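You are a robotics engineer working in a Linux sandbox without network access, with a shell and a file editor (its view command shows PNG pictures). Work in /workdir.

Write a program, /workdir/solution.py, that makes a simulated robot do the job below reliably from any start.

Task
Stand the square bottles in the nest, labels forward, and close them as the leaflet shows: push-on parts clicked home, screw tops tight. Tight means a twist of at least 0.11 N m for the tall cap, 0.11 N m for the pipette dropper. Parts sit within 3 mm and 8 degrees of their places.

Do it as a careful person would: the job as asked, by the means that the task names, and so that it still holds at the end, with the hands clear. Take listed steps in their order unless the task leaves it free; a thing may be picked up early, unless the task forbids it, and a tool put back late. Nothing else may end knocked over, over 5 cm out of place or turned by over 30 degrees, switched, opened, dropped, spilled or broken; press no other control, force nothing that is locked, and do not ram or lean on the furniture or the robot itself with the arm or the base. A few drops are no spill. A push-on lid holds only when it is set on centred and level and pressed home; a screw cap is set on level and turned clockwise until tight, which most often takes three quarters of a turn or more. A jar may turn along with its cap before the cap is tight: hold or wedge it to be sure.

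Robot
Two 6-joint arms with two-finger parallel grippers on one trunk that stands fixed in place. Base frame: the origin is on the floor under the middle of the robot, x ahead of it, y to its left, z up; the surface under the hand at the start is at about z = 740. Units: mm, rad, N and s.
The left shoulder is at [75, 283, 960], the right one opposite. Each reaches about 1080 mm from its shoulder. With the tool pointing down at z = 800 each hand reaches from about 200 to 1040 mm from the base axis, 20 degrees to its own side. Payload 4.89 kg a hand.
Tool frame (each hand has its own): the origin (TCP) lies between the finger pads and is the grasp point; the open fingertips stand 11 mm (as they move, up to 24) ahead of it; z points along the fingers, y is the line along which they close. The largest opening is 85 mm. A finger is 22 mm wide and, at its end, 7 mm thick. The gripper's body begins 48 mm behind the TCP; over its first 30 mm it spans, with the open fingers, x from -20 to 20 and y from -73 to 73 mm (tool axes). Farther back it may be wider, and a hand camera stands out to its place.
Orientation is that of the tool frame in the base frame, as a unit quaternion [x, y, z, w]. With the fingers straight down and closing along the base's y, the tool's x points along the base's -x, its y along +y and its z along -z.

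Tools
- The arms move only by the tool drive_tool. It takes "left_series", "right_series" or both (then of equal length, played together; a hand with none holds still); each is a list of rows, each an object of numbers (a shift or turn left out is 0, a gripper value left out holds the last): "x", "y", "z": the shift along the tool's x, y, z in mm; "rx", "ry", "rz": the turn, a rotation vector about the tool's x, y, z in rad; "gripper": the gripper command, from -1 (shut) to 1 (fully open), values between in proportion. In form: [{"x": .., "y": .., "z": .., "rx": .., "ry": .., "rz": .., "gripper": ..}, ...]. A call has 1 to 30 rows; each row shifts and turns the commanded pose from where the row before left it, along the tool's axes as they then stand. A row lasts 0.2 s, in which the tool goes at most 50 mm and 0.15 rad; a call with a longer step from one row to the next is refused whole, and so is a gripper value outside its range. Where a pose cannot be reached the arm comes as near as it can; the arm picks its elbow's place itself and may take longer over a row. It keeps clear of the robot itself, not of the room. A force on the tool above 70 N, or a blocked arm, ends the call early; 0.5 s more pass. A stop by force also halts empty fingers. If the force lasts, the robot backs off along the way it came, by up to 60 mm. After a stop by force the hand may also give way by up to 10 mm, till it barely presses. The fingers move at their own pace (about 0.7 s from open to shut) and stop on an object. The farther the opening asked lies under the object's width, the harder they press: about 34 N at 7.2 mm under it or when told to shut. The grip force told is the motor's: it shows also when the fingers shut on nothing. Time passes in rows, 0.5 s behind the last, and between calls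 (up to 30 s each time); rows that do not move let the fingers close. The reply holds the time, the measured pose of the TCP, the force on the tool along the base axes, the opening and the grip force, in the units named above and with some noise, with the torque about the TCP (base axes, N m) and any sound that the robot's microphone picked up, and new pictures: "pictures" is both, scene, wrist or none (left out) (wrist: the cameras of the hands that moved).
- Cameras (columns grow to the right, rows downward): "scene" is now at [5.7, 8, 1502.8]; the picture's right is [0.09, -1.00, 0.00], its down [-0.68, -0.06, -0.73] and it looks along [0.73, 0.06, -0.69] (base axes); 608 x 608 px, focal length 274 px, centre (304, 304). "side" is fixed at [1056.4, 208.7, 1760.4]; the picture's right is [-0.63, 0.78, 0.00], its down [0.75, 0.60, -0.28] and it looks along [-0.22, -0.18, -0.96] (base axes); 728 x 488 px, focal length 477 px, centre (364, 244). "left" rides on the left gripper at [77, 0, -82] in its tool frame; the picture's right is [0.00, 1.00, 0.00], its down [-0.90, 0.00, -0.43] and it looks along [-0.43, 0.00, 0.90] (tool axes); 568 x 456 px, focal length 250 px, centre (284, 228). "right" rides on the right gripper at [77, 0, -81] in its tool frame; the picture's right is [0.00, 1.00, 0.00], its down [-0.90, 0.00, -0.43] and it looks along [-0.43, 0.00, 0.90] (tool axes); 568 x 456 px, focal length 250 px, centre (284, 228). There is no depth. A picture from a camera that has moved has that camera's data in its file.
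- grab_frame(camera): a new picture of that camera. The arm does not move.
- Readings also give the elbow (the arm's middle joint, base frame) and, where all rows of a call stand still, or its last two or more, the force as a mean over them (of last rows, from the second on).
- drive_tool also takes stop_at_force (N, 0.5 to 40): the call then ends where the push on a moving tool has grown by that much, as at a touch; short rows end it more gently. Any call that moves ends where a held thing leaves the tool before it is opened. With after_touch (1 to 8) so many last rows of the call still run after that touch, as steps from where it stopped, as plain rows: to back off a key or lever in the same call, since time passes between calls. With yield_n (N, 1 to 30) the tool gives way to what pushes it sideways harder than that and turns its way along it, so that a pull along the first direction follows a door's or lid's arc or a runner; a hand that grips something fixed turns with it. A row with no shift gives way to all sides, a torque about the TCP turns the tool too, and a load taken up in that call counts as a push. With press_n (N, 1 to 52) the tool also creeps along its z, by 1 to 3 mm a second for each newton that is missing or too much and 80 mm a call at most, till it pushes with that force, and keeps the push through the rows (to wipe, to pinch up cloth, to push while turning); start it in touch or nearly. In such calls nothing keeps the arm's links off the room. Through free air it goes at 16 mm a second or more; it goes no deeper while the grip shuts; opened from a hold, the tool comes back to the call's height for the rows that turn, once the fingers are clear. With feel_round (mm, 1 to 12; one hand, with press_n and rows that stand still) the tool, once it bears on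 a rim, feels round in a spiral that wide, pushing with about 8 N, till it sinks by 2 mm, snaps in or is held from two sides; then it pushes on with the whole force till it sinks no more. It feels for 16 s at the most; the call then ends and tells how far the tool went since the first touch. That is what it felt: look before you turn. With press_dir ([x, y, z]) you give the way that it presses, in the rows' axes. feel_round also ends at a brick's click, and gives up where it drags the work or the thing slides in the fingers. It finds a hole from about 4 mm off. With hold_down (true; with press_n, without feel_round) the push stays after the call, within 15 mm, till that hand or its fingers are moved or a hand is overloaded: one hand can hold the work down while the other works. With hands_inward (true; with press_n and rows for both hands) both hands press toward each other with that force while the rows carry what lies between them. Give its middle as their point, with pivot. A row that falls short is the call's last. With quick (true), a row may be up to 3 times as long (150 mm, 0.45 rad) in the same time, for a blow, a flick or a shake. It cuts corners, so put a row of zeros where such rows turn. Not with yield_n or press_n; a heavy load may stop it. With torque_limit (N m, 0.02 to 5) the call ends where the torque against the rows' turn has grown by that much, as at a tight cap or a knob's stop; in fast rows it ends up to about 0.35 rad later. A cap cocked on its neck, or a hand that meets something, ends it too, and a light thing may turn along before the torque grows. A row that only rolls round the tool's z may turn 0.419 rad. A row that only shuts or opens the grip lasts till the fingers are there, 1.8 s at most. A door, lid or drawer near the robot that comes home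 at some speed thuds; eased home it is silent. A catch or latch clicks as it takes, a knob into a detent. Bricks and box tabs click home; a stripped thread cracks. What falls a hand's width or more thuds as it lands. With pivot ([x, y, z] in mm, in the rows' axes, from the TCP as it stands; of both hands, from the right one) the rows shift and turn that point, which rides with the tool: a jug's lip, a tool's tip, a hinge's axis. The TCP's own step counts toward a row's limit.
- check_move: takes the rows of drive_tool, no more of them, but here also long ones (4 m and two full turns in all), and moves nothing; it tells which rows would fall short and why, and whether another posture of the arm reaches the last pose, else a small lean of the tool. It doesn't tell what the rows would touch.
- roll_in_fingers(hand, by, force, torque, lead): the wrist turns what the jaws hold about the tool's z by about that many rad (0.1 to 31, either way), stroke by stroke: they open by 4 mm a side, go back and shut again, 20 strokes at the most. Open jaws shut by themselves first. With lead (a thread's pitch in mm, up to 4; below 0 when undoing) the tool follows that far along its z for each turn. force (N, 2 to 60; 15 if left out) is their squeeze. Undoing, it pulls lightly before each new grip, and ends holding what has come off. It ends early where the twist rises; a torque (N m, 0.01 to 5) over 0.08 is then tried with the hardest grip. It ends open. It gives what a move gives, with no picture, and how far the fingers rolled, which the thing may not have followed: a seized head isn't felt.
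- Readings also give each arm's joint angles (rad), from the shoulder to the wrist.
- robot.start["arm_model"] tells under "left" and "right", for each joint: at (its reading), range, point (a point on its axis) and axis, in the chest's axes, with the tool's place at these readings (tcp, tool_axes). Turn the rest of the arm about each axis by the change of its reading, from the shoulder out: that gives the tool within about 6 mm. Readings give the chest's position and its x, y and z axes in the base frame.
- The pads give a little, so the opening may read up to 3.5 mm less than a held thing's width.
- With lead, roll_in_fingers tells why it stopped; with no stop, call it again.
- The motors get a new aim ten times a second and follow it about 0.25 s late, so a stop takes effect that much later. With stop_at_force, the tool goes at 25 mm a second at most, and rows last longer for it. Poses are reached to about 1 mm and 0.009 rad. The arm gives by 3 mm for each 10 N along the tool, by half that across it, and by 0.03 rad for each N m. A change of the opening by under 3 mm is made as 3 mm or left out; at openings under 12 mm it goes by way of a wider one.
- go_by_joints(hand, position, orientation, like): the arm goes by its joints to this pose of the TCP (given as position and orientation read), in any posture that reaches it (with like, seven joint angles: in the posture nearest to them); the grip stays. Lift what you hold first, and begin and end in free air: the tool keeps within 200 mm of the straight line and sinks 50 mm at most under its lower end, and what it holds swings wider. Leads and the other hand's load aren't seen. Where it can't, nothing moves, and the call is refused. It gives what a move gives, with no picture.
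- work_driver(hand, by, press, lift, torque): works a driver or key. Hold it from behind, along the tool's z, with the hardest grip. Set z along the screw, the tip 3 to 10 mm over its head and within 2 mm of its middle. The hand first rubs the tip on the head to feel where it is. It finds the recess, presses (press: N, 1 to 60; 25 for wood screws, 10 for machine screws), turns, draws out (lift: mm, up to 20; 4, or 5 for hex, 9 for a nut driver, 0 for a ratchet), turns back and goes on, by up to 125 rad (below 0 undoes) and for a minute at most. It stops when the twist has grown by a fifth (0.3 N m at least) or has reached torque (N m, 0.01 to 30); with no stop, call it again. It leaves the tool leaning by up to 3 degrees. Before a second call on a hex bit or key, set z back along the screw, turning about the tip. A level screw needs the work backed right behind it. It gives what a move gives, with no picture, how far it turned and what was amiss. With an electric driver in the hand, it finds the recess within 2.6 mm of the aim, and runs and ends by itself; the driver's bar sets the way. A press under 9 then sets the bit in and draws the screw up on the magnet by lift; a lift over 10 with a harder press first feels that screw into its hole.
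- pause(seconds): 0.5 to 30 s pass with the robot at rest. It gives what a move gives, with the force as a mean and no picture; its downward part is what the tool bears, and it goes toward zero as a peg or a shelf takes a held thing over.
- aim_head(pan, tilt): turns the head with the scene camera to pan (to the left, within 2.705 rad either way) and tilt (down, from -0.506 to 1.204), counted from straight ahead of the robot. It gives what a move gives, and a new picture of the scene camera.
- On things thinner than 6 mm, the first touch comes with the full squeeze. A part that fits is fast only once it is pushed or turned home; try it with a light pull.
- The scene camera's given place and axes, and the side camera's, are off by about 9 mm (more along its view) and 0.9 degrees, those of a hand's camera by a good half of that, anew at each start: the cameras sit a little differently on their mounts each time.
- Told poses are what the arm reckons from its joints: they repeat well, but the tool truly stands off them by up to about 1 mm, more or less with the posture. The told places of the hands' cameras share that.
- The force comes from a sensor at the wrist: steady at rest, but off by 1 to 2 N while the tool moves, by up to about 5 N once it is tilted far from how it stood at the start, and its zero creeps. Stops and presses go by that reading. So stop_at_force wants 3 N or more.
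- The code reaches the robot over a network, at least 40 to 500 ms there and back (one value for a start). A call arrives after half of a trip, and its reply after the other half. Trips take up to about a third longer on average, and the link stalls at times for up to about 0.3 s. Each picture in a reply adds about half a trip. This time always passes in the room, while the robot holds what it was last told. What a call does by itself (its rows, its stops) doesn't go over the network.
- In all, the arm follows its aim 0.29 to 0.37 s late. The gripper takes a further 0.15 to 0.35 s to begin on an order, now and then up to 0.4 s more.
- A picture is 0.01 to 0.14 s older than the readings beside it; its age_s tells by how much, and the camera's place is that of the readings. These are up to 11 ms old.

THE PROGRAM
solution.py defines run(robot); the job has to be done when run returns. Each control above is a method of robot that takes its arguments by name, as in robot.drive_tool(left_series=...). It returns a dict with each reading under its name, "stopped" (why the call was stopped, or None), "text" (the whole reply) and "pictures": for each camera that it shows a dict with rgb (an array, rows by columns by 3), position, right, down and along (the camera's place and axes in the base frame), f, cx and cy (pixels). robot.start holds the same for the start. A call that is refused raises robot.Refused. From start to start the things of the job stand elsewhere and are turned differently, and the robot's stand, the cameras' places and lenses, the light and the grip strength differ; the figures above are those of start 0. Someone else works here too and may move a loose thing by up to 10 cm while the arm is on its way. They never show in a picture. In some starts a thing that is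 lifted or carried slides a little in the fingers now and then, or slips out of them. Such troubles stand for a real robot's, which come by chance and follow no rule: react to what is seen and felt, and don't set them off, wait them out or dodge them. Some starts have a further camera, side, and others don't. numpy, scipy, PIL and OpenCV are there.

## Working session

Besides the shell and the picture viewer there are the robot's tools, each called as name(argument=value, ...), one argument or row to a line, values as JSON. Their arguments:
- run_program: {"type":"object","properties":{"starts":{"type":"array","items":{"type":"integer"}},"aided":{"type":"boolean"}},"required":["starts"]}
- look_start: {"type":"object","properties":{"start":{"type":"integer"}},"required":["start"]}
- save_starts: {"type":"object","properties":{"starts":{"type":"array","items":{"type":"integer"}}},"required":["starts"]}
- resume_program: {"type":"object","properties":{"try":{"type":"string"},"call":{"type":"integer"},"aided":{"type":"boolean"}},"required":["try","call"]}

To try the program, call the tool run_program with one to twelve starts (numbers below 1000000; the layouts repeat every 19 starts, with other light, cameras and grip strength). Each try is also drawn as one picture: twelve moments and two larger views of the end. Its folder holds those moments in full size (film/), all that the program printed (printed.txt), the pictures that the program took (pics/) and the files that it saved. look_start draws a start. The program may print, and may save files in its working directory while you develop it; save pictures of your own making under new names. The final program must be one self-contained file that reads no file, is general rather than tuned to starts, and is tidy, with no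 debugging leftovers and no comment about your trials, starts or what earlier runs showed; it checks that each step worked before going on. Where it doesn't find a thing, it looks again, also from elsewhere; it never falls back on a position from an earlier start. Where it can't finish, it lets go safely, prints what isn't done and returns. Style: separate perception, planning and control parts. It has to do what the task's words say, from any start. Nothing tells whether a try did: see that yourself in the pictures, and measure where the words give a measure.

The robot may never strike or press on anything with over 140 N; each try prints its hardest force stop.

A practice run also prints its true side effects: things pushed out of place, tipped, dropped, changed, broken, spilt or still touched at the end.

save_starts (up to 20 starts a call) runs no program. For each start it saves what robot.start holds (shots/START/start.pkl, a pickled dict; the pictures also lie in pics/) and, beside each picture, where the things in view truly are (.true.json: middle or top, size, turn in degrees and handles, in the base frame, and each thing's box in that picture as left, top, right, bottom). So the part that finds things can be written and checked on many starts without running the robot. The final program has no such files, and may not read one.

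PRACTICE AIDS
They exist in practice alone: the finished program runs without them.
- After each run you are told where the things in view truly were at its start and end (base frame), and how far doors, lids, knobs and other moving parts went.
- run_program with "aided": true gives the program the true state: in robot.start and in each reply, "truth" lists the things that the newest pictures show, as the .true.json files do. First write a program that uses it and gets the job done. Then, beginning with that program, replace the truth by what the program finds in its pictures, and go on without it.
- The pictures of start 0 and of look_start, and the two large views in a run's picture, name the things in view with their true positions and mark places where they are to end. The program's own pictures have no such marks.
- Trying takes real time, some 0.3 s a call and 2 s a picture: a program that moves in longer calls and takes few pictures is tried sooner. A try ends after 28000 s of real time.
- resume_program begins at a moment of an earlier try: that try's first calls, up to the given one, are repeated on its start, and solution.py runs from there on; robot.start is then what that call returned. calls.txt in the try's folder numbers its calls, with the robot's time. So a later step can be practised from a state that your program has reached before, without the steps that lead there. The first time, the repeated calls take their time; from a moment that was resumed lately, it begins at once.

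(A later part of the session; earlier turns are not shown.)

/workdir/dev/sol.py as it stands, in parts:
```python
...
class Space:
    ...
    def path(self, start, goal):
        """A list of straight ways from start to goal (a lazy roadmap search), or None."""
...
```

run_program(
  starts=[2001,2002,2003,2004,2005,2006,2007,2008,2009,2010,2011,2012],
  aided=false,
)

```text
start 2001: the program ran to its end; ended at 1095 s after 352 calls; force stops 0; side effects: none; picture: runs/035_start2001/film.png
truly, at the start (base frame, mm): amber square bottle middle [844.0, -358.0, 791.0], turned -61.0 degrees; blue square bottle middle [838.0, -271.0, 791.0], turned 28.0 degrees; green square bottle middle [618.0, -117.0, 791.0], turned 26.0 degrees; drip insert middle [889.0, -101.0, 750.0], turned 43.0 degrees; tall cap middle [833.0, 203.0, 764.0], turned 46.0 degrees; pour spout middle [824.0, -110.0, 760.0], turned 120.0 degrees; dust cap middle [846.0, 247.0, 755.0], turned 79.0 degrees; pipette dropper middle [658.0, 246.0, 763.0], turned -109.0 degrees; marker pen middle [500.0, 510.0, 909.0], turned -170.0 degrees; stapler arm middle [740.0, 509.0, 941.0], turned to -0.0 degrees (shut 0.0, open 9.0); stapler middle [740.0, 510.0, 916.0], turned -100.0 degrees; closure trial leaflet middle [446.0, -25.0, 873.0], turned 91.0 degrees; cheesecloth middle [670.0, -559.0, 768.0], its own corners [[686.0, -540.0, 749.0], [727.0, -451.0, 744.0], [694.0, -623.0, 770.0], [630.0, -707.0, 741.0]], 21% lying open; bottle nest middle [740.0, -60.0, 766.0], turned 90.0 degrees; closure trial board middle [720.0, -60.0, 770.0], turned 90.0 degrees; tape dispenser middle [950.0, 500.0, 936.0], turned -90.0 degrees
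truly, at the end (base frame, mm): amber square bottle middle [740.0, -135.0, 805.0], turned 90.0 degrees; blue square bottle middle [740.0, -59.0, 805.0], turned 91.0 degrees; green square bottle middle [740.0, 15.0, 805.0], turned 91.0 degrees; drip insert middle [740.0, -135.0, 851.0], turned 68.0 degrees; tall cap middle [740.0, -135.0, 851.0], turned -74.0 degrees; pour spout middle [740.0, -59.0, 862.0], turned -147.0 degrees; dust cap middle [740.0, -59.0, 887.0], turned -53.0 degrees; pipette dropper middle [740.0, 15.0, 832.0], turned -45.0 degrees; marker pen middle [500.0, 510.0, 909.0], turned -170.0 degrees; stapler arm middle [740.0, 509.0, 941.0], turned to -0.0 degrees (shut 0.0, open 9.0); stapler middle [740.0, 510.0, 916.0], turned -100.0 degrees; PACKED stamp middle [580.0, 730.0, 935.0], turned -90.0 degrees; ink pad middle [460.0, 700.0, 907.0], turned -90.0 degrees; cheesecloth middle [670.0, -559.0, 768.0], its own corners [[686.0, -540.0, 749.0], [727.0, -451.0, 744.0], [694.0, -623.0, 770.0], [630.0, -707.0, 741.0]], 21% lying open; tape dispenser middle [950.0, 500.0, 936.0], turned -90.0 degrees
truly, parts that move: stapler arm turns from 0 (shut) to 9 (open) degrees: -0 at the start, -0 to -0 on the way, -0 at the end
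Trouble with the drip insert: it is no longer where it was.
All three bottles stand in the nest and are closed.

start 2002: the program ran to its end; ended at 1804 s after 569 calls; force stops 0; side effects: none; picture: runs/035_start2002/film.png
truly, at the start (base frame, mm): amber square bottle middle [718.0, -176.0, 791.0], turned 5.0 degrees; blue square bottle middle [797.0, -194.0, 791.0], turned -97.0 degrees; green square bottle middle [595.0, -219.0, 791.0], turned -8.0 degrees; drip insert middle [848.0, 42.0, 751.0], turned 25.0 degrees; pour spout middle [829.0, 93.0, 752.0], turned -113.0 degrees; dust cap middle [520.0, 246.0, 748.0], turned -87.0 degrees; marker pen middle [450.0, 560.0, 909.0], turned -170.0 degrees; stapler middle [690.0, 560.0, 916.0], turned -100.0 degrees; closure trial leaflet middle [812.0, 241.0, 835.0], turned 170.0 degrees; stapler arm middle [690.0, 558.0, 941.0], turned to -0.0 degrees (shut 0.0, open 9.0); bottle nest middle [690.0, -10.0, 766.0], turned 90.0 degrees; cheesecloth middle [620.0, -509.0, 768.0], its own corners [[636.0, -491.0, 749.0], [677.0, -401.0, 744.0], [644.0, -574.0, 770.0], [580.0, -658.0, 741.0]], 21% lying open; closure trial board middle [670.0, -10.0, 770.0], turned 90.0 degrees
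truly, at the end (base frame, mm): amber square bottle middle [690.0, -85.0, 805.0], turned 88.0 degrees; blue square bottle middle [690.0, -10.0, 805.0], turned 90.0 degrees; green square bottle middle [690.0, 65.0, 805.0], turned 90.0 degrees; drip insert middle [690.0, -85.0, 851.0], turned -58.0 degrees; tall cap middle [690.0, -85.0, 851.0], turned 153.0 degrees; pour spout middle [690.0, -10.0, 862.0], turned -162.0 degrees; dust cap middle [690.0, -10.0, 887.0], turned -77.0 degrees; pipette dropper middle [690.0, 65.0, 832.0], turned 135.0 degrees; stapler arm middle [690.0, 558.0, 941.0], turned to -0.0 degrees (shut 0.0, open 9.0); marker pen middle [450.0, 560.0, 909.0], turned -170.0 degrees; stapler middle [690.0, 560.0, 916.0], turned -100.0 degrees; PACKED stamp middle [530.0, 780.0, 935.0], turned -90.0 degrees; ink pad middle [410.0, 750.0, 907.0], turned -90.0 degrees; cheesecloth middle [620.0, -509.0, 768.0], its own corners [[636.0, -491.0, 749.0], [677.0, -401.0, 744.0], [644.0, -574.0, 770.0], [580.0, -658.0, 741.0]], 21% lying open; tape dispenser middle [900.0, 550.0, 936.0], turned -90.0 degrees; closure trial leaflet middle [811.0, 241.0, 835.0], turned 170.0 degrees
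truly, parts that move: stapler arm turns from 0 (shut) to 9 (open) degrees: -0 at the start, -0 to -0 on the way, -0 at the end
All three bottles stand in the nest and are closed.

start 2003: the program ran to its end; ended at 1293 s after 433 calls; force stops 0; side effects: none; picture: runs/035_start2003/film.png
truly, at the start (base frame, mm): amber square bottle middle [902.0, -337.0, 758.0], turned 99.0 degrees; blue square bottle middle [782.0, -257.0, 791.0], turned -54.0 degrees; green square bottle middle [708.0, -162.0, 791.0], turned 171.0 degrees; drip insert middle [952.0, 32.0, 758.0], turned 43.0 degrees; tall cap middle [683.0, 201.0, 764.0], turned 154.0 degrees; pour spout middle [951.0, 111.0, 760.0], turned 126.0 degrees; dust cap middle [765.0, 230.0, 755.0], turned 50.0 degrees; pipette dropper middle [807.0, 351.0, 763.0], turned -2.0 degrees; closure trial leaflet middle [548.0, -10.0, 873.0], turned 91.0 degrees; marker pen middle [600.0, 610.0, 909.0], turned -170.0 degrees; cheesecloth middle [770.0, -459.0, 768.0], its own corners [[786.0, -441.0, 749.0], [827.0, -351.0, 744.0], [794.0, -524.0, 770.0], [730.0, -608.0, 741.0]], 21% lying open; closure trial board middle [820.0, 40.0, 770.0], turned 90.0 degrees; bottle nest middle [840.0, 40.0, 766.0], turned 90.0 degrees
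truly, at the end (base frame, mm): amber square bottle middle [840.0, -35.0, 805.0], turned 91.0 degrees; blue square bottle middle [841.0, 39.0, 805.0], turned 90.0 degrees; green square bottle middle [840.0, 115.0, 805.0], turned 91.0 degrees; drip insert middle [840.0, -35.0, 851.0], turned 75.0 degrees; tall cap middle [840.0, -35.0, 851.0], turned 79.0 degrees; pour spout middle [841.0, 39.0, 862.0], turned 71.0 degrees; dust cap middle [841.0, 39.0, 887.0], turned 99.0 degrees; pipette dropper middle [840.0, 115.0, 832.0], turned 46.0 degrees; marker pen middle [600.0, 610.0, 909.0], turned -170.0 degrees; stapler arm middle [840.0, 608.0, 941.0], turned to -0.0 degrees (shut 0.0, open 9.0); ink pad middle [560.0, 800.0, 907.0], turned -90.0 degrees; stapler middle [840.0, 610.0, 916.0], turned -100.0 degrees; PACKED stamp middle [680.0, 830.0, 935.0], turned -90.0 degrees; cheesecloth middle [770.0, -459.0, 768.0], its own corners [[786.0, -441.0, 749.0], [827.0, -351.0, 744.0], [794.0, -524.0, 770.0], [730.0, -608.0, 741.0]], 21% lying open
truly, parts that move: stapler arm turns from 0 (shut) to 9 (open) degrees: -0 at the start, -0 to -0 on the way, -0 at the end
Trouble with the pipette dropper: it sits askew in the fingers.
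All three bottles stand in the nest and are closed.

start 2004: the program ran to its end; ended at 1168 s after 383 calls; force stops 0; side effects: none; picture: runs/035_start2004/film.png
truly, at the start (base frame, mm): amber square bottle middle [859.0, -278.0, 791.0], turned -82.0 degrees; blue square bottle middle [847.0, -432.0, 758.0], turned 113.0 degrees; green square bottle middle [658.0, -187.0, 791.0], turned 82.0 degrees; drip insert middle [820.0, 39.0, 758.0], turned -154.0 degrees; tall cap middle [668.0, 256.0, 764.0], turned 15.0 degrees; pour spout middle [956.0, -55.0, 753.0], turned -8.0 degrees; dust cap middle [622.0, 112.0, 755.0], turned 160.0 degrees; pipette dropper middle [723.0, 259.0, 763.0], turned -23.0 degrees; stapler middle [740.0, 510.0, 916.0], turned -100.0 degrees; stapler arm middle [740.0, 508.0, 941.0], turned to -0.0 degrees (shut 0.0, open 9.0); closure trial leaflet middle [441.0, 2.0, 873.0], turned 90.0 degrees; marker pen middle [500.0, 510.0, 909.0], turned -170.0 degrees; bottle nest middle [740.0, -60.0, 766.0], turned 90.0 degrees; closure trial board middle [720.0, -60.0, 770.0], turned 90.0 degrees; tape dispenser middle [950.0, 500.0, 936.0], turned -90.0 degrees
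truly, at the end (base frame, mm): amber square bottle middle [740.0, -135.0, 805.0], turned 88.0 degrees; blue square bottle middle [741.0, -60.0, 805.0], turned 90.0 degrees; green square bottle middle [740.0, 14.0, 805.0], turned 88.0 degrees; drip insert middle [740.0, -135.0, 851.0], turned -142.0 degrees; tall cap middle [740.0, -135.0, 851.0], turned -123.0 degrees; pour spout middle [741.0, -60.0, 862.0], turned 149.0 degrees; dust cap middle [741.0, -60.0, 887.0], turned -95.0 degrees; pipette dropper middle [740.0, 14.0, 832.0], turned -16.0 degrees; marker pen middle [500.0, 510.0, 909.0], turned -170.0 degrees; stapler arm middle [740.0, 508.0, 941.0], turned to -0.0 degrees (shut 0.0, open 9.0); stapler middle [740.0, 510.0, 916.0], turned -100.0 degrees; PACKED stamp middle [580.0, 730.0, 935.0], turned -90.0 degrees; ink pad middle [460.0, 700.0, 907.0], turned -90.0 degrees; cheesecloth middle [670.0, -559.0, 768.0], its own corners [[686.0, -541.0, 749.0], [727.0, -451.0, 744.0], [694.0, -624.0, 770.0], [630.0, -708.0, 741.0]], 21% lying open; tape dispenser middle [950.0, 500.0, 936.0], turned -90.0 degrees
truly, parts that move: stapler arm turns from 0 (shut) to 9 (open) degrees: -0 at the start, -0 to -0 on the way, -0 at the end
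All three bottles stand in the nest and are closed.

start 2005: the program ran to its end; ended at 1281 s after 414 calls; force stops 0; side effects: none; picture: runs/035_start2005/film.png
truly, at the start (base frame, mm): amber square bottle middle [794.0, -248.0, 791.0], turned 73.0 degrees; blue square bottle middle [793.0, -162.0, 791.0], turned -104.0 degrees; green square bottle middle [556.0, -99.0, 791.0], turned 84.0 degrees; drip insert middle [844.0, 127.0, 750.0], turned 110.0 degrees; tall cap middle [565.0, 303.0, 764.0], turned 30.0 degrees; pour spout middle [794.0, -66.0, 760.0], turned -79.0 degrees; dust cap middle [632.0, 289.0, 755.0], turned -168.0 degrees; pipette dropper middle [672.0, 368.0, 755.0], turned 87.0 degrees; stapler middle [690.0, 610.0, 916.0], turned -100.0 degrees; stapler arm middle [690.0, 609.0, 941.0], turned to -0.0 degrees (shut 0.0, open 9.0); cheesecloth middle [620.0, -459.0, 768.0], its own corners [[636.0, -440.0, 749.0], [677.0, -351.0, 744.0], [644.0, -523.0, 770.0], [580.0, -607.0, 741.0]], 21% lying open; marker pen middle [450.0, 610.0, 909.0], turned -170.0 degrees; tape dispenser middle [900.0, 600.0, 936.0], turned -90.0 degrees; closure trial leaflet middle [403.0, 68.0, 873.0], turned 90.0 degrees; bottle nest middle [690.0, 40.0, 766.0], turned 90.0 degrees; closure trial board middle [670.0, 40.0, 770.0], turned 90.0 degrees
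truly, at the end (base frame, mm): amber square bottle middle [690.0, -35.0, 805.0], turned 89.0 degrees; blue square bottle middle [691.0, 40.0, 805.0], turned 90.0 degrees; green square bottle middle [690.0, 115.0, 805.0], turned 91.0 degrees; drip insert middle [690.0, -35.0, 851.0], turned 105.0 degrees; tall cap middle [690.0, -35.0, 851.0], turned -91.0 degrees; pour spout middle [691.0, 40.0, 862.0], turned 31.0 degrees; dust cap middle [691.0, 40.0, 887.0], turned -39.0 degrees; pipette dropper middle [690.0, 115.0, 832.0], turned 91.0 degrees; stapler arm middle [690.0, 609.0, 941.0], turned to -0.0 degrees (shut 0.0, open 9.0); stapler middle [690.0, 610.0, 916.0], turned -100.0 degrees; marker pen middle [450.0, 610.0, 909.0], turned -170.0 degrees; cheesecloth middle [620.0, -459.0, 768.0], its own corners [[636.0, -440.0, 749.0], [677.0, -351.0, 744.0], [644.0, -523.0, 770.0], [580.0, -607.0, 741.0]], 21% lying open; tape dispenser middle [900.0, 600.0, 936.0], turned -90.0 degrees
truly, parts that move: stapler arm turns from 0 (shut) to 9 (open) degrees: -0 at the start, -0 to -0 on the way, -0 at the end
All three bottles stand in the nest and are closed.

start 2006: the program ran to its end; ended at 1295 s after 424 calls; force stops 0; side effects: none; picture: runs/035_start2006/film.png
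truly, at the start (base frame, mm): amber square bottle middle [703.0, -489.0, 764.0], turned -180.0 degrees; blue square bottle middle [957.0, -373.0, 758.0], turned -172.0 degrees; green square bottle middle [713.0, -121.0, 791.0], turned -85.0 degrees; drip insert middle [872.0, -75.0, 759.0], turned -148.0 degrees; tall cap middle [703.0, 183.0, 764.0], turned -169.0 degrees; pour spout middle [900.0, -23.0, 760.0], turned -133.0 degrees; dust cap middle [889.0, 95.0, 755.0], turned 36.0 degrees; pipette dropper middle [805.0, 187.0, 762.0], turned -70.0 degrees; closure trial leaflet middle [505.0, -181.0, 873.0], turned 93.0 degrees; marker pen middle [550.0, 460.0, 909.0], turned -170.0 degrees; stapler middle [790.0, 460.0, 916.0], turned -100.0 degrees; stapler arm middle [790.0, 459.0, 941.0], turned to -0.0 degrees (shut 0.0, open 9.0)
truly, at the end (base frame, mm): amber square bottle middle [790.0, -185.0, 805.0], turned 88.0 degrees; blue square bottle middle [790.0, -109.0, 805.0], turned 90.0 degrees; green square bottle middle [790.0, -35.0, 805.0], turned 88.0 degrees; drip insert middle [790.0, -185.0, 851.0], turned -144.0 degrees; tall cap middle [790.0, -185.0, 851.0], turned 70.0 degrees; pour spout middle [790.0, -109.0, 862.0], turned 56.0 degrees; dust cap middle [790.0, -109.0, 887.0], turned -89.0 degrees; pipette dropper middle [790.0, -35.0, 832.0], turned 59.0 degrees; marker pen middle [550.0, 460.0, 909.0], turned -170.0 degrees; ink pad middle [510.0, 650.0, 907.0], turned -90.0 degrees; PACKED stamp middle [630.0, 680.0, 935.0], turned -90.0 degrees; stapler arm middle [790.0, 459.0, 941.0], turned to -0.0 degrees (shut 0.0, open 9.0); stapler middle [790.0, 460.0, 916.0], turned -100.0 degrees; cheesecloth middle [719.0, -609.0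, 766.0], its own corners [[736.0, -591.0, 749.0], [787.0, -509.0, 745.0], [743.0, -674.0, 769.0], [679.0, -758.0, 741.0]], 21% lying open
truly, parts that move: stapler arm turns from 0 (shut) to 9 (open) degrees: -0 at the start, -0 to -0 on the way, -0 at the end
All three bottles stand in the nest and are closed.

start 2007: the program ran to its end; ended at 1209 s after 377 calls; force stops 0; side effects: none; picture: runs/035_start2007/film.png
truly, at the start (base frame, mm): amber square bottle middle [906.0, -235.0, 791.0], turned -154.0 degrees; blue square bottle middle [980.0, -331.0, 758.0], turned 157.0 degrees; green square bottle middle [701.0, -349.0, 791.0], turned -57.0 degrees; drip insert middle [873.0, -15.0, 758.0], turned 2.0 degrees; tall cap middle [676.0, 198.0, 764.0], turned 49.0 degrees; pour spout middle [884.0, -146.0, 760.0], turned -72.0 degrees; dust cap middle [898.0, 285.0, 747.0], turned 115.0 degrees; pipette dropper middle [877.0, 124.0, 763.0], turned 72.0 degrees; closure trial leaflet middle [506.0, -51.0, 873.0], turned 87.0 degrees; marker pen middle [550.0, 510.0, 909.0], turned -170.0 degrees; stapler arm middle [790.0, 508.0, 941.0], turned to -0.0 degrees (shut 0.0, open 9.0); stapler middle [790.0, 510.0, 916.0], turned -100.0 degrees; bottle nest middle [790.0, -60.0, 766.0], turned 90.0 degrees; closure trial board middle [770.0, -60.0, 770.0], turned 90.0 degrees; cheesecloth middle [720.0, -559.0, 768.0], its own corners [[736.0, -541.0, 749.0], [777.0, -451.0, 744.0], [744.0, -624.0, 770.0], [680.0, -708.0, 741.0]], 21% lying open
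truly, at the end (base frame, mm): amber square bottle middle [790.0, -135.0, 805.0], turned 88.0 degrees; blue square bottle middle [791.0, -60.0, 805.0], turned 90.0 degrees; green square bottle middle [790.0, 15.0, 805.0], turned 90.0 degrees; drip insert middle [790.0, -135.0, 851.0], turned -93.0 degrees; tall cap middle [790.0, -135.0, 851.0], turned -73.0 degrees; pour spout middle [791.0, -60.0, 862.0], turned -124.0 degrees; dust cap middle [791.0, -60.0, 887.0], turned -99.0 degrees; pipette dropper middle [790.0, 15.0, 832.0], turned 0.0 degrees; marker pen middle [550.0, 510.0, 909.0], turned -170.0 degrees; stapler arm middle [790.0, 508.0, 941.0], turned to -0.0 degrees (shut 0.0, open 9.0); stapler middle [790.0, 510.0, 916.0], turned -100.0 degrees; cheesecloth middle [720.0, -559.0, 768.0], its own corners [[736.0, -541.0, 749.0], [777.0, -451.0, 744.0], [744.0, -624.0, 770.0], [680.0, -708.0, 741.0]], 21% lying open
truly, parts that move: stapler arm turns from 0 (shut) to 9 (open) degrees: -0 at the start, -0 to -0 on the way, -0 at the end
All three bottles stand in the nest and are closed.

start 2008: the program ran to its end; ended at 1267 s after 405 calls; force stops 0; side effects: none; picture: runs/035_start2008/film.png
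truly, at the start (base frame, mm): amber square bottle middle [766.0, -256.0, 791.0], turned 71.0 degrees; blue square bottle middle [963.0, -76.0, 758.0], turned -65.0 degrees; green square bottle middle [756.0, -152.0, 791.0], turned 164.0 degrees; drip insert middle [903.0, 2.0, 758.0], turned 113.0 degrees; tall cap middle [755.0, 359.0, 764.0], turned 170.0 degrees; pour spout middle [889.0, 186.0, 760.0], turned -115.0 degrees; dust cap middle [712.0, 220.0, 755.0], turned -49.0 degrees; pipette dropper middle [880.0, 234.0, 763.0], turned 78.0 degrees; closure trial leaflet middle [507.0, 62.0, 873.0], turned 87.0 degrees; marker pen middle [550.0, 610.0, 909.0], turned -170.0 degrees; stapler arm middle [790.0, 608.0, 941.0], turned to -0.0 degrees (shut 0.0, open 9.0); stapler middle [790.0, 610.0, 916.0], turned -100.0 degrees; bottle nest middle [790.0, 40.0, 766.0], turned 90.0 degrees; closure trial board middle [770.0, 40.0, 770.0], turned 90.0 degrees; cheesecloth middle [720.0, -459.0, 768.0], its own corners [[736.0, -441.0, 749.0], [777.0, -351.0, 744.0], [744.0, -524.0, 770.0], [680.0, -608.0, 741.0]], 21% lying open
truly, at the end (base frame, mm): amber square bottle middle [790.0, -35.0, 805.0], turned 89.0 degrees; blue square bottle middle [791.0, 39.0, 805.0], turned 90.0 degrees; green square bottle middle [790.0, 115.0, 805.0], turned 88.0 degrees; drip insert middle [790.0, -35.0, 851.0], turned -141.0 degrees; tall cap middle [790.0, -35.0, 851.0], turned -176.0 degrees; pour spout middle [791.0, 39.0, 862.0], turned -128.0 degrees; dust cap middle [791.0, 39.0, 887.0], turned 53.0 degrees; pipette dropper middle [790.0, 115.0, 832.0], turned 117.0 degrees; marker pen middle [550.0, 610.0, 909.0], turned -170.0 degrees; stapler arm middle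 [790.0, 608.0, 941.0], turned to -0.0 degrees (shut 0.0, open 9.0); stapler middle [790.0, 610.0, 916.0], turned -100.0 degrees; cheesecloth middle [720.0, -459.0, 768.0], its own corners [[736.0, -441.0, 749.0], [777.0, -351.0, 744.0], [744.0, -524.0, 770.0], [680.0, -608.0, 741.0]], 21% lying open
truly, parts that move: stapler arm turns from 0 (shut) to 9 (open) degrees: -0 at the start, -0 to -0 on the way, -0 at the end
All three bottles stand in the nest and are closed.

start 2009: the program ran to its end; ended at 1282 s after 434 calls; force stops 0; side effects: none; picture: runs/035_start2009/film.png
truly, at the start (base frame, mm): amber square bottle middle [919.0, -432.0, 758.0], turned -171.0 degrees; blue square bottle middle [940.0, -232.0, 791.0], turned -148.0 degrees; green square bottle middle [689.0, -152.0, 791.0], turned 62.0 degrees; drip insert middle [978.0, -150.0, 750.0], turned -97.0 degrees; tall cap middle [841.0, 240.0, 764.0], turned 81.0 degrees; pour spout middle [999.0, 5.0, 753.0], turned -31.0 degrees; dust cap middle [867.0, 195.0, 755.0], turned 49.0 degrees; pipette dropper middle [750.0, 301.0, 754.0], turned -69.0 degrees; closure trial leaflet middle [551.0, -49.0, 873.0], turned 89.0 degrees; marker pen middle [600.0, 510.0, 909.0], turned -170.0 degrees; stapler middle [840.0, 510.0, 916.0], turned -100.0 degrees; stapler arm middle [840.0, 508.0, 941.0], turned to -0.0 degrees (shut 0.0, open 9.0); bottle nest middle [840.0, -60.0, 766.0], turned 90.0 degrees
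truly, at the end (base frame, mm): amber square bottle middle [840.0, -135.0, 805.0], turned 89.0 degrees; blue square bottle middle [840.0, -60.0, 805.0], turned 90.0 degrees; green square bottle middle [840.0, 14.0, 805.0], turned 89.0 degrees; drip insert middle [840.0, -135.0, 851.0], turned -147.0 degrees; tall cap middle [840.0, -135.0, 851.0], turned -116.0 degrees; pour spout middle [840.0, -60.0, 862.0], turned 84.0 degrees; dust cap middle [840.0, -60.0, 887.0], turned -170.0 degrees; pipette dropper middle [840.0, 14.0, 832.0], turned 135.0 degrees; marker pen middle [600.0, 510.0, 909.0], turned -170.0 degrees; ink pad middle [560.0, 700.0, 907.0], turned -90.0 degrees; PACKED stamp middle [680.0, 730.0, 935.0], turned -90.0 degrees; stapler arm middle [840.0, 508.0, 941.0], turned to -0.0 degrees (shut 0.0, open 9.0); stapler middle [840.0, 510.0, 916.0], turned -100.0 degrees; cheesecloth middle [770.0, -559.0, 768.0], its own corners [[786.0, -541.0, 749.0], [827.0, -451.0, 744.0], [794.0, -624.0, 770.0], [730.0, -708.0, 741.0]], 21% lying open
truly, parts that move: stapler arm turns from 0 (shut) to 9 (open) degrees: -0 at the start, -0 to -0 on the way, -0 at the end
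All three bottles stand in the nest and are closed.

start 2010: the program ran to its end; ended at 1704 s after 532 calls; force stops 0; side effects: none; picture: runs/035_start2010/film.png
truly, at the start (base frame, mm): amber square bottle middle [661.0, -451.0, 760.0], turned -114.0 degrees; blue square bottle middle [791.0, -373.0, 791.0], turned -130.0 degrees; green square bottle middle [606.0, -313.0, 791.0], turned -71.0 degrees; tall cap middle [610.0, 210.0, 764.0], turned 60.0 degrees; pour spout middle [897.0, -224.0, 753.0], turned -31.0 degrees; bottle nest middle [690.0, -60.0, 766.0], turned 90.0 degrees; closure trial leaflet middle [797.0, 211.0, 820.0], turned -174.0 degrees; closure trial board middle [670.0, -60.0, 770.0], turned 90.0 degrees; cheesecloth middle [619.0, -559.0, 767.0], its own corners [[636.0, -541.0, 749.0], [675.0, -457.0, 741.0], [643.0, -624.0, 770.0], [580.0, -708.0, 741.0]], 21% lying open; stapler middle [690.0, 510.0, 916.0], turned -100.0 degrees; marker pen middle [450.0, 510.0, 909.0], turned -170.0 degrees; stapler arm middle [690.0, 508.0, 941.0], turned to -0.0 degrees (shut 0.0, open 9.0)
truly, at the end (base frame, mm): amber square bottle middle [690.0, -135.0, 805.0], turned 89.0 degrees; blue square bottle middle [690.0, -60.0, 805.0], turned 90.0 degrees; green square bottle middle [690.0, 15.0, 805.0], turned 91.0 degrees; tall cap middle [690.0, -135.0, 851.0], turned -47.0 degrees; pour spout middle [690.0, -60.0, 862.0], turned 11.0 degrees; dust cap middle [690.0, -60.0, 887.0], turned -80.0 degrees; pipette dropper middle [690.0, 15.0, 832.0], turned 15.0 degrees; stapler arm middle [690.0, 508.0, 941.0], turned to -0.0 degrees (shut 0.0, open 9.0); marker pen middle [450.0, 510.0, 909.0], turned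 -170.0 degrees; stapler middle [690.0, 510.0, 916.0], turned -100.0 degrees; PACKED stamp middle [530.0, 730.0, 935.0], turned -90.0 degrees; ink pad middle [410.0, 700.0, 907.0], turned -90.0 degrees; cheesecloth middle [620.0, -559.0, 767.0], its own corners [[636.0, -541.0, 749.0], [678.0, -454.0, 741.0], [643.0, -624.0, 770.0], [580.0, -708.0, 741.0]], 21% lying open; tape dispenser middle [900.0, 500.0, 936.0], turned -90.0 degrees; packing slip middle [830.0, 770.0, 900.0], turned -90.0 degrees
truly, parts that move: stapler arm turns from 0 (shut) to 9 (open) degrees: -0 at the start, -0 to -0 on the way, -0 at the end
All three bottles stand in the nest and are closed.

start 2011: the program ran to its end; ended at 1258 s after 372 calls; force stops 0; side effects: none; picture: runs/035_start2011/film.png
truly, at the start (base frame, mm): amber square bottle middle [758.0, -275.0, 791.0], turned -162.0 degrees; blue square bottle middle [852.0, -217.0, 791.0], turned -30.0 degrees; green square bottle middle [653.0, -56.0, 791.0], turned -40.0 degrees; drip insert middle [885.0, 95.0, 749.0], turned 9.0 degrees; tall cap middle [717.0, 337.0, 764.0], turned -118.0 degrees; pour spout middle [872.0, 191.0, 752.0], turned -146.0 degrees; dust cap middle [797.0, 398.0, 747.0], turned -93.0 degrees; pipette dropper middle [639.0, 382.0, 754.0], turned 54.0 degrees; stapler middle [740.0, 610.0, 916.0], turned -100.0 degrees; stapler arm middle [740.0, 608.0, 941.0], turned to -0.0 degrees (shut 0.0, open 9.0); closure trial leaflet middle [459.0, 44.0, 873.0], turned 90.0 degrees; marker pen middle [500.0, 610.0, 909.0], turned -170.0 degrees; tape dispenser middle [950.0, 600.0, 936.0], turned -90.0 degrees; cheesecloth middle [670.0, -459.0, 768.0], its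 own corners [[686.0, -441.0, 749.0], [727.0, -351.0, 744.0], [694.0, -524.0, 770.0], [630.0, -608.0, 741.0]], 21% lying open; bottle nest middle [740.0, 40.0, 766.0], turned 90.0 degrees; closure trial board middle [720.0, 40.0, 770.0], turned 90.0 degrees
truly, at the end (base frame, mm): amber square bottle middle [740.0, -35.0, 805.0], turned 87.0 degrees; blue square bottle middle [741.0, 39.0, 805.0], turned 90.0 degrees; green square bottle middle [740.0, 115.0, 805.0], turned 90.0 degrees; drip insert middle [740.0, -35.0, 851.0], turned -164.0 degrees; tall cap middle [740.0, -35.0, 851.0], turned 119.0 degrees; pour spout middle [741.0, 39.0, 862.0], turned 61.0 degrees; dust cap middle [741.0, 39.0, 887.0], turned 1.0 degrees; pipette dropper middle [740.0, 115.0, 832.0], turned -163.0 degrees; marker pen middle [500.0, 610.0, 909.0], turned -170.0 degrees; stapler arm middle [740.0, 608.0, 941.0], turned to -0.0 degrees (shut 0.0, open 9.0); stapler middle [740.0, 610.0, 916.0], turned -100.0 degrees; ink pad middle [460.0, 800.0, 907.0], turned -90.0 degrees; PACKED stamp middle [580.0, 830.0, 935.0], turned -90.0 degrees; cheesecloth middle [670.0, -459.0, 768.0], its own corners [[686.0, -441.0, 749.0], [727.0, -351.0, 744.0], [694.0, -524.0, 770.0], [630.0, -608.0, 741.0]], 21% lying open; tape dispenser middle [950.0, 600.0, 936.0], turned -90.0 degrees
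truly, parts that move: stapler arm turns from 0 (shut) to 9 (open) degrees: -0 at the start, -0 to -0 on the way, -0 at the end
All three bottles stand in the nest and are closed.

start 2012: the program ran to its end; ended at 1264 s after 383 calls; force stops 0; side effects: none; picture: runs/035_start2012/film.png
truly, at the start (base frame, mm): amber square bottle middle [919.0, -183.0, 758.0], turned -177.0 degrees; blue square bottle middle [797.0, -336.0, 791.0], turned 114.0 degrees; green square bottle middle [622.0, 19.0, 791.0], turned -118.0 degrees; drip insert middle [813.0, -40.0, 759.0], turned 30.0 degrees; tall cap middle [778.0, 234.0, 764.0], turned -80.0 degrees; pour spout middle [894.0, -106.0, 752.0], turned 142.0 degrees; dust cap middle [681.0, 256.0, 755.0], turned 82.0 degrees; pipette dropper middle [578.0, 235.0, 754.0], turned 110.0 degrees; stapler arm middle [740.0, 508.0, 941.0], turned to -0.0 degrees (shut 0.0, open 9.0); stapler middle [740.0, 510.0, 916.0], turned -100.0 degrees; marker pen middle [500.0, 510.0, 909.0], turned -170.0 degrees; closure trial leaflet middle [448.0, -98.0, 873.0], turned 86.0 degrees; bottle nest middle [740.0, -60.0, 766.0], turned 90.0 degrees; tape dispenser middle [950.0, 500.0, 936.0], turned -90.0 degrees; closure trial board middle [720.0, -60.0, 770.0], turned 90.0 degrees; PACKED stamp middle [580.0, 730.0, 935.0], turned -90.0 degrees
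truly, at the end (base frame, mm): amber square bottle middle [740.0, -135.0, 805.0], turned 90.0 degrees; blue square bottle middle [741.0, -61.0, 805.0], turned 90.0 degrees; green square bottle middle [740.0, 15.0, 805.0], turned 88.0 degrees; drip insert middle [740.0, -135.0, 851.0], turned 136.0 degrees; tall cap middle [740.0, -135.0, 851.0], turned -80.0 degrees; pour spout middle [741.0, -61.0, 862.0], turned 105.0 degrees; dust cap middle [741.0, -61.0, 887.0], turned 52.0 degrees; pipette dropper middle [740.0, 15.0, 832.0], turned 119.0 degrees; marker pen middle [500.0, 510.0, 909.0], turned -170.0 degrees; stapler arm middle [740.0, 508.0, 941.0], turned to -0.0 degrees (shut 0.0, open 9.0); stapler middle [740.0, 510.0, 916.0], turned -100.0 degrees; PACKED stamp middle [580.0, 730.0, 935.0], turned -90.0 degrees; ink pad middle [460.0, 700.0, 907.0], turned -90.0 degrees; cheesecloth middle [670.0, -559.0, 768.0], its own corners [[686.0, -541.0, 749.0], [727.0, -451.0, 744.0], [694.0, -624.0, 770.0], [630.0, -708.0, 741.0]], 21% lying open; tape dispenser middle [950.0, 500.0, 936.0], turned -90.0 degrees
truly, parts that move: stapler arm turns from 0 (shut) to 9 (open) degrees: -0 at the start, -0 to -0 on the way, -0 at the end
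All three bottles stand in the nest and are closed.
```

```bash
cd /workdir && cp solution.py dev/final_035.py; ls runs/035_start2010 | head; grep -n "press_n\|roll_in" runs/035_start2010/calls.txt | cut -c1-220 | head -20; head -c 900 runs/035_start2010/calls.txt; ls runs/035_start2010/pics | tail -4; grep -n "drip" runs/034_start1022/log.txt | cut -c1-170 | tail -6
```

```text
calls.txt
film
film.png
pics
printed.txt
solution.py
391:391 1256.5 s roll_in_fingers
520:520 1661.7 s roll_in_fingers
1 2.0 s drive_tool
2 2.3 s grab_frame
3 4.6 s drive_tool
4 4.9 s grab_frame
5 10.5 s drive_tool
6 10.8 s grab_frame
7 15.1 s drive_tool
8 15.4 s grab_frame
9 20.5 s drive_tool
10 25.6 s drive_tool
11 26.0 s grab_frame
12 30.3 s drive_tool
13 30.6 s grab_frame
14 35.5 s drive_tool
15 46.8 s drive_tool
16 47.1 s grab_frame
17 51.4 s drive_tool
18 51.7 s grab_frame
19 57.6 s drive_tool
20 57.9 s grab_frame
21 63.0 s drive_tool
22 63.3 s grab_frame
23 68.4 s drive_tool
24 68.7 s grab_frame
25 75.8 s drive_tool
26 76.9 s drive_tool
27 77.4 s grab_frame
28 82.5 s drive_tool
29 88.7 s drive_tool
30 89.0 s grab_frame
31 93.4 s drive_tool
32 93.7 s grab_frame
33 99.6 s drive_tool
34 99.9 s grab_frame
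35 104.5 s drive_tool
36 104.8 s grab_frame
37 109.3 s drive_tool
38 109.6 s grab_frame
39 116.7 s drive_tool
40 117.8 s drive_tool
41 118.1 s grab_frame
42 123.2 s drive_tool
43 135.9 s drive_tool
4590_right.json
590_right.png
592_right.json
592_right.png
123:#372 seen drip  n1 s0.30 at [ 659.3 -280.8  758.3] tilt 98 d [-1.6 -0.1 -2.4] 10° err [ 1.3 -0.8 -0.7] 70
124:#374 seen drip  n1 s0.44 at [ 656.9 -279.6  758.1] tilt 69 d [-2.4  1.1 -0.2] 29° err [-1.1  0.4 -0.9] 70
126:#377 pre drip  n1 s0.65 at [ 656.8 -279.7  758.2] tilt 69 d [-0.1 -0.1  0.1] 1° err [-1.2  0.3 -0.8] 70
128:#384 held drip  n2 s0.61 at [ 691.7 -138.2  877.8] tilt 1 d [ 0.  -1.1  0. ] 1° err [-0.3 -1.2 -1.2] 2
130:#390 BEGIN drip insert real 1160 cpu 99 sim 1210
131:#392 seated drip  n2 s0.79 at [ 690.5 -135.5  851.8] tilt 1 d [0.2 0.2 1.6] 1° err [-0.5 -0.5 -0.2] 0
```

View /workdir/runs/035_start2010/film.png

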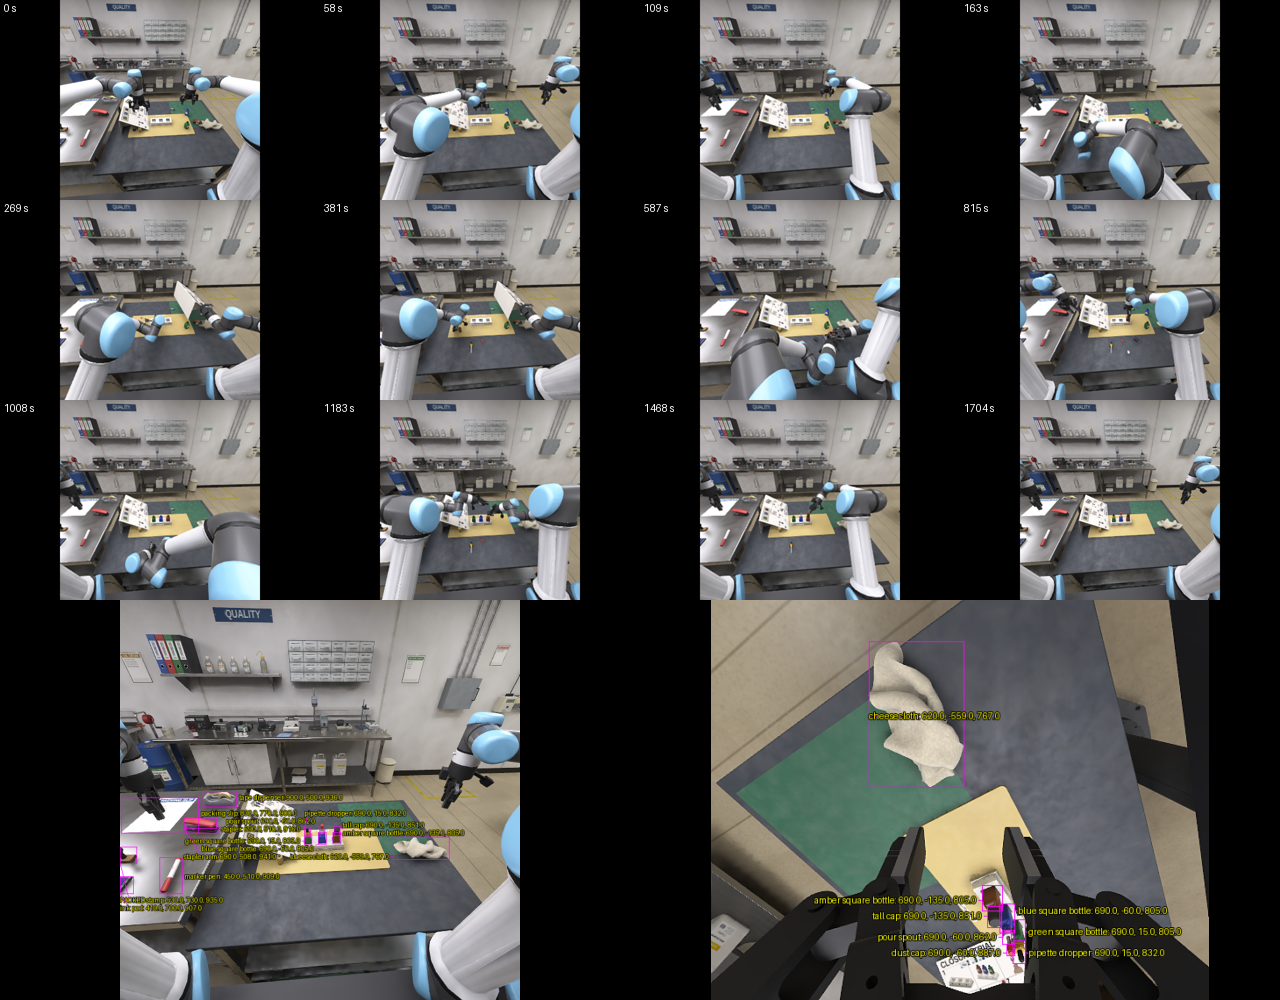

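```bash
cd /workdir && cat > dev/calls_pics.py <<'EOF'
import sys,glob,os,cv2,numpy as np
run=sys.argv[1];d='/workdir/runs/'+run
calls=[int(l.split()[0]) for l in open(d+'/calls.txt') if 'grab_frame' in l]
F=sorted([f for f in glob.glob(d+'/pics/*.png') if not os.path.basename(f).startswith('000') and 'scene' not in f],key=lambda f:int(os.path.basename(f).split('_')[0]))
print(len(calls),len(F))
rs=list(map(int,sys.argv[2:]));T=[]
for n,f in zip(calls,F):
    if any(a<=n<=b for a,b in zip(rs[::2],rs[1::2])):
        im=cv2.resize(cv2.imread(f),None,fx=.7,fy=.7,interpolation=cv2.INTER_AREA);cv2.putText(im,f'#{n} '+f.split('_')[-1][0],(4,16),0,.55,(0,255,255),2);T.append(im)
print(len(T));T=T[:12];k=4 if len(T)>6 else 3
if os.path.exists('/workdir/pics/m1.png'): os.remove('/workdir/pics/m1.png')
cv2.imwrite('/workdir/pics/m1.png',np.vstack([np.hstack((T[i:i+k]+k*[0*T[0]])[:k]) for i in range(0,len(T),k)]))
EOF
python3 dev/calls_pics.py 035_start2010 352 382 522 532
```

```text
133 133
12
```

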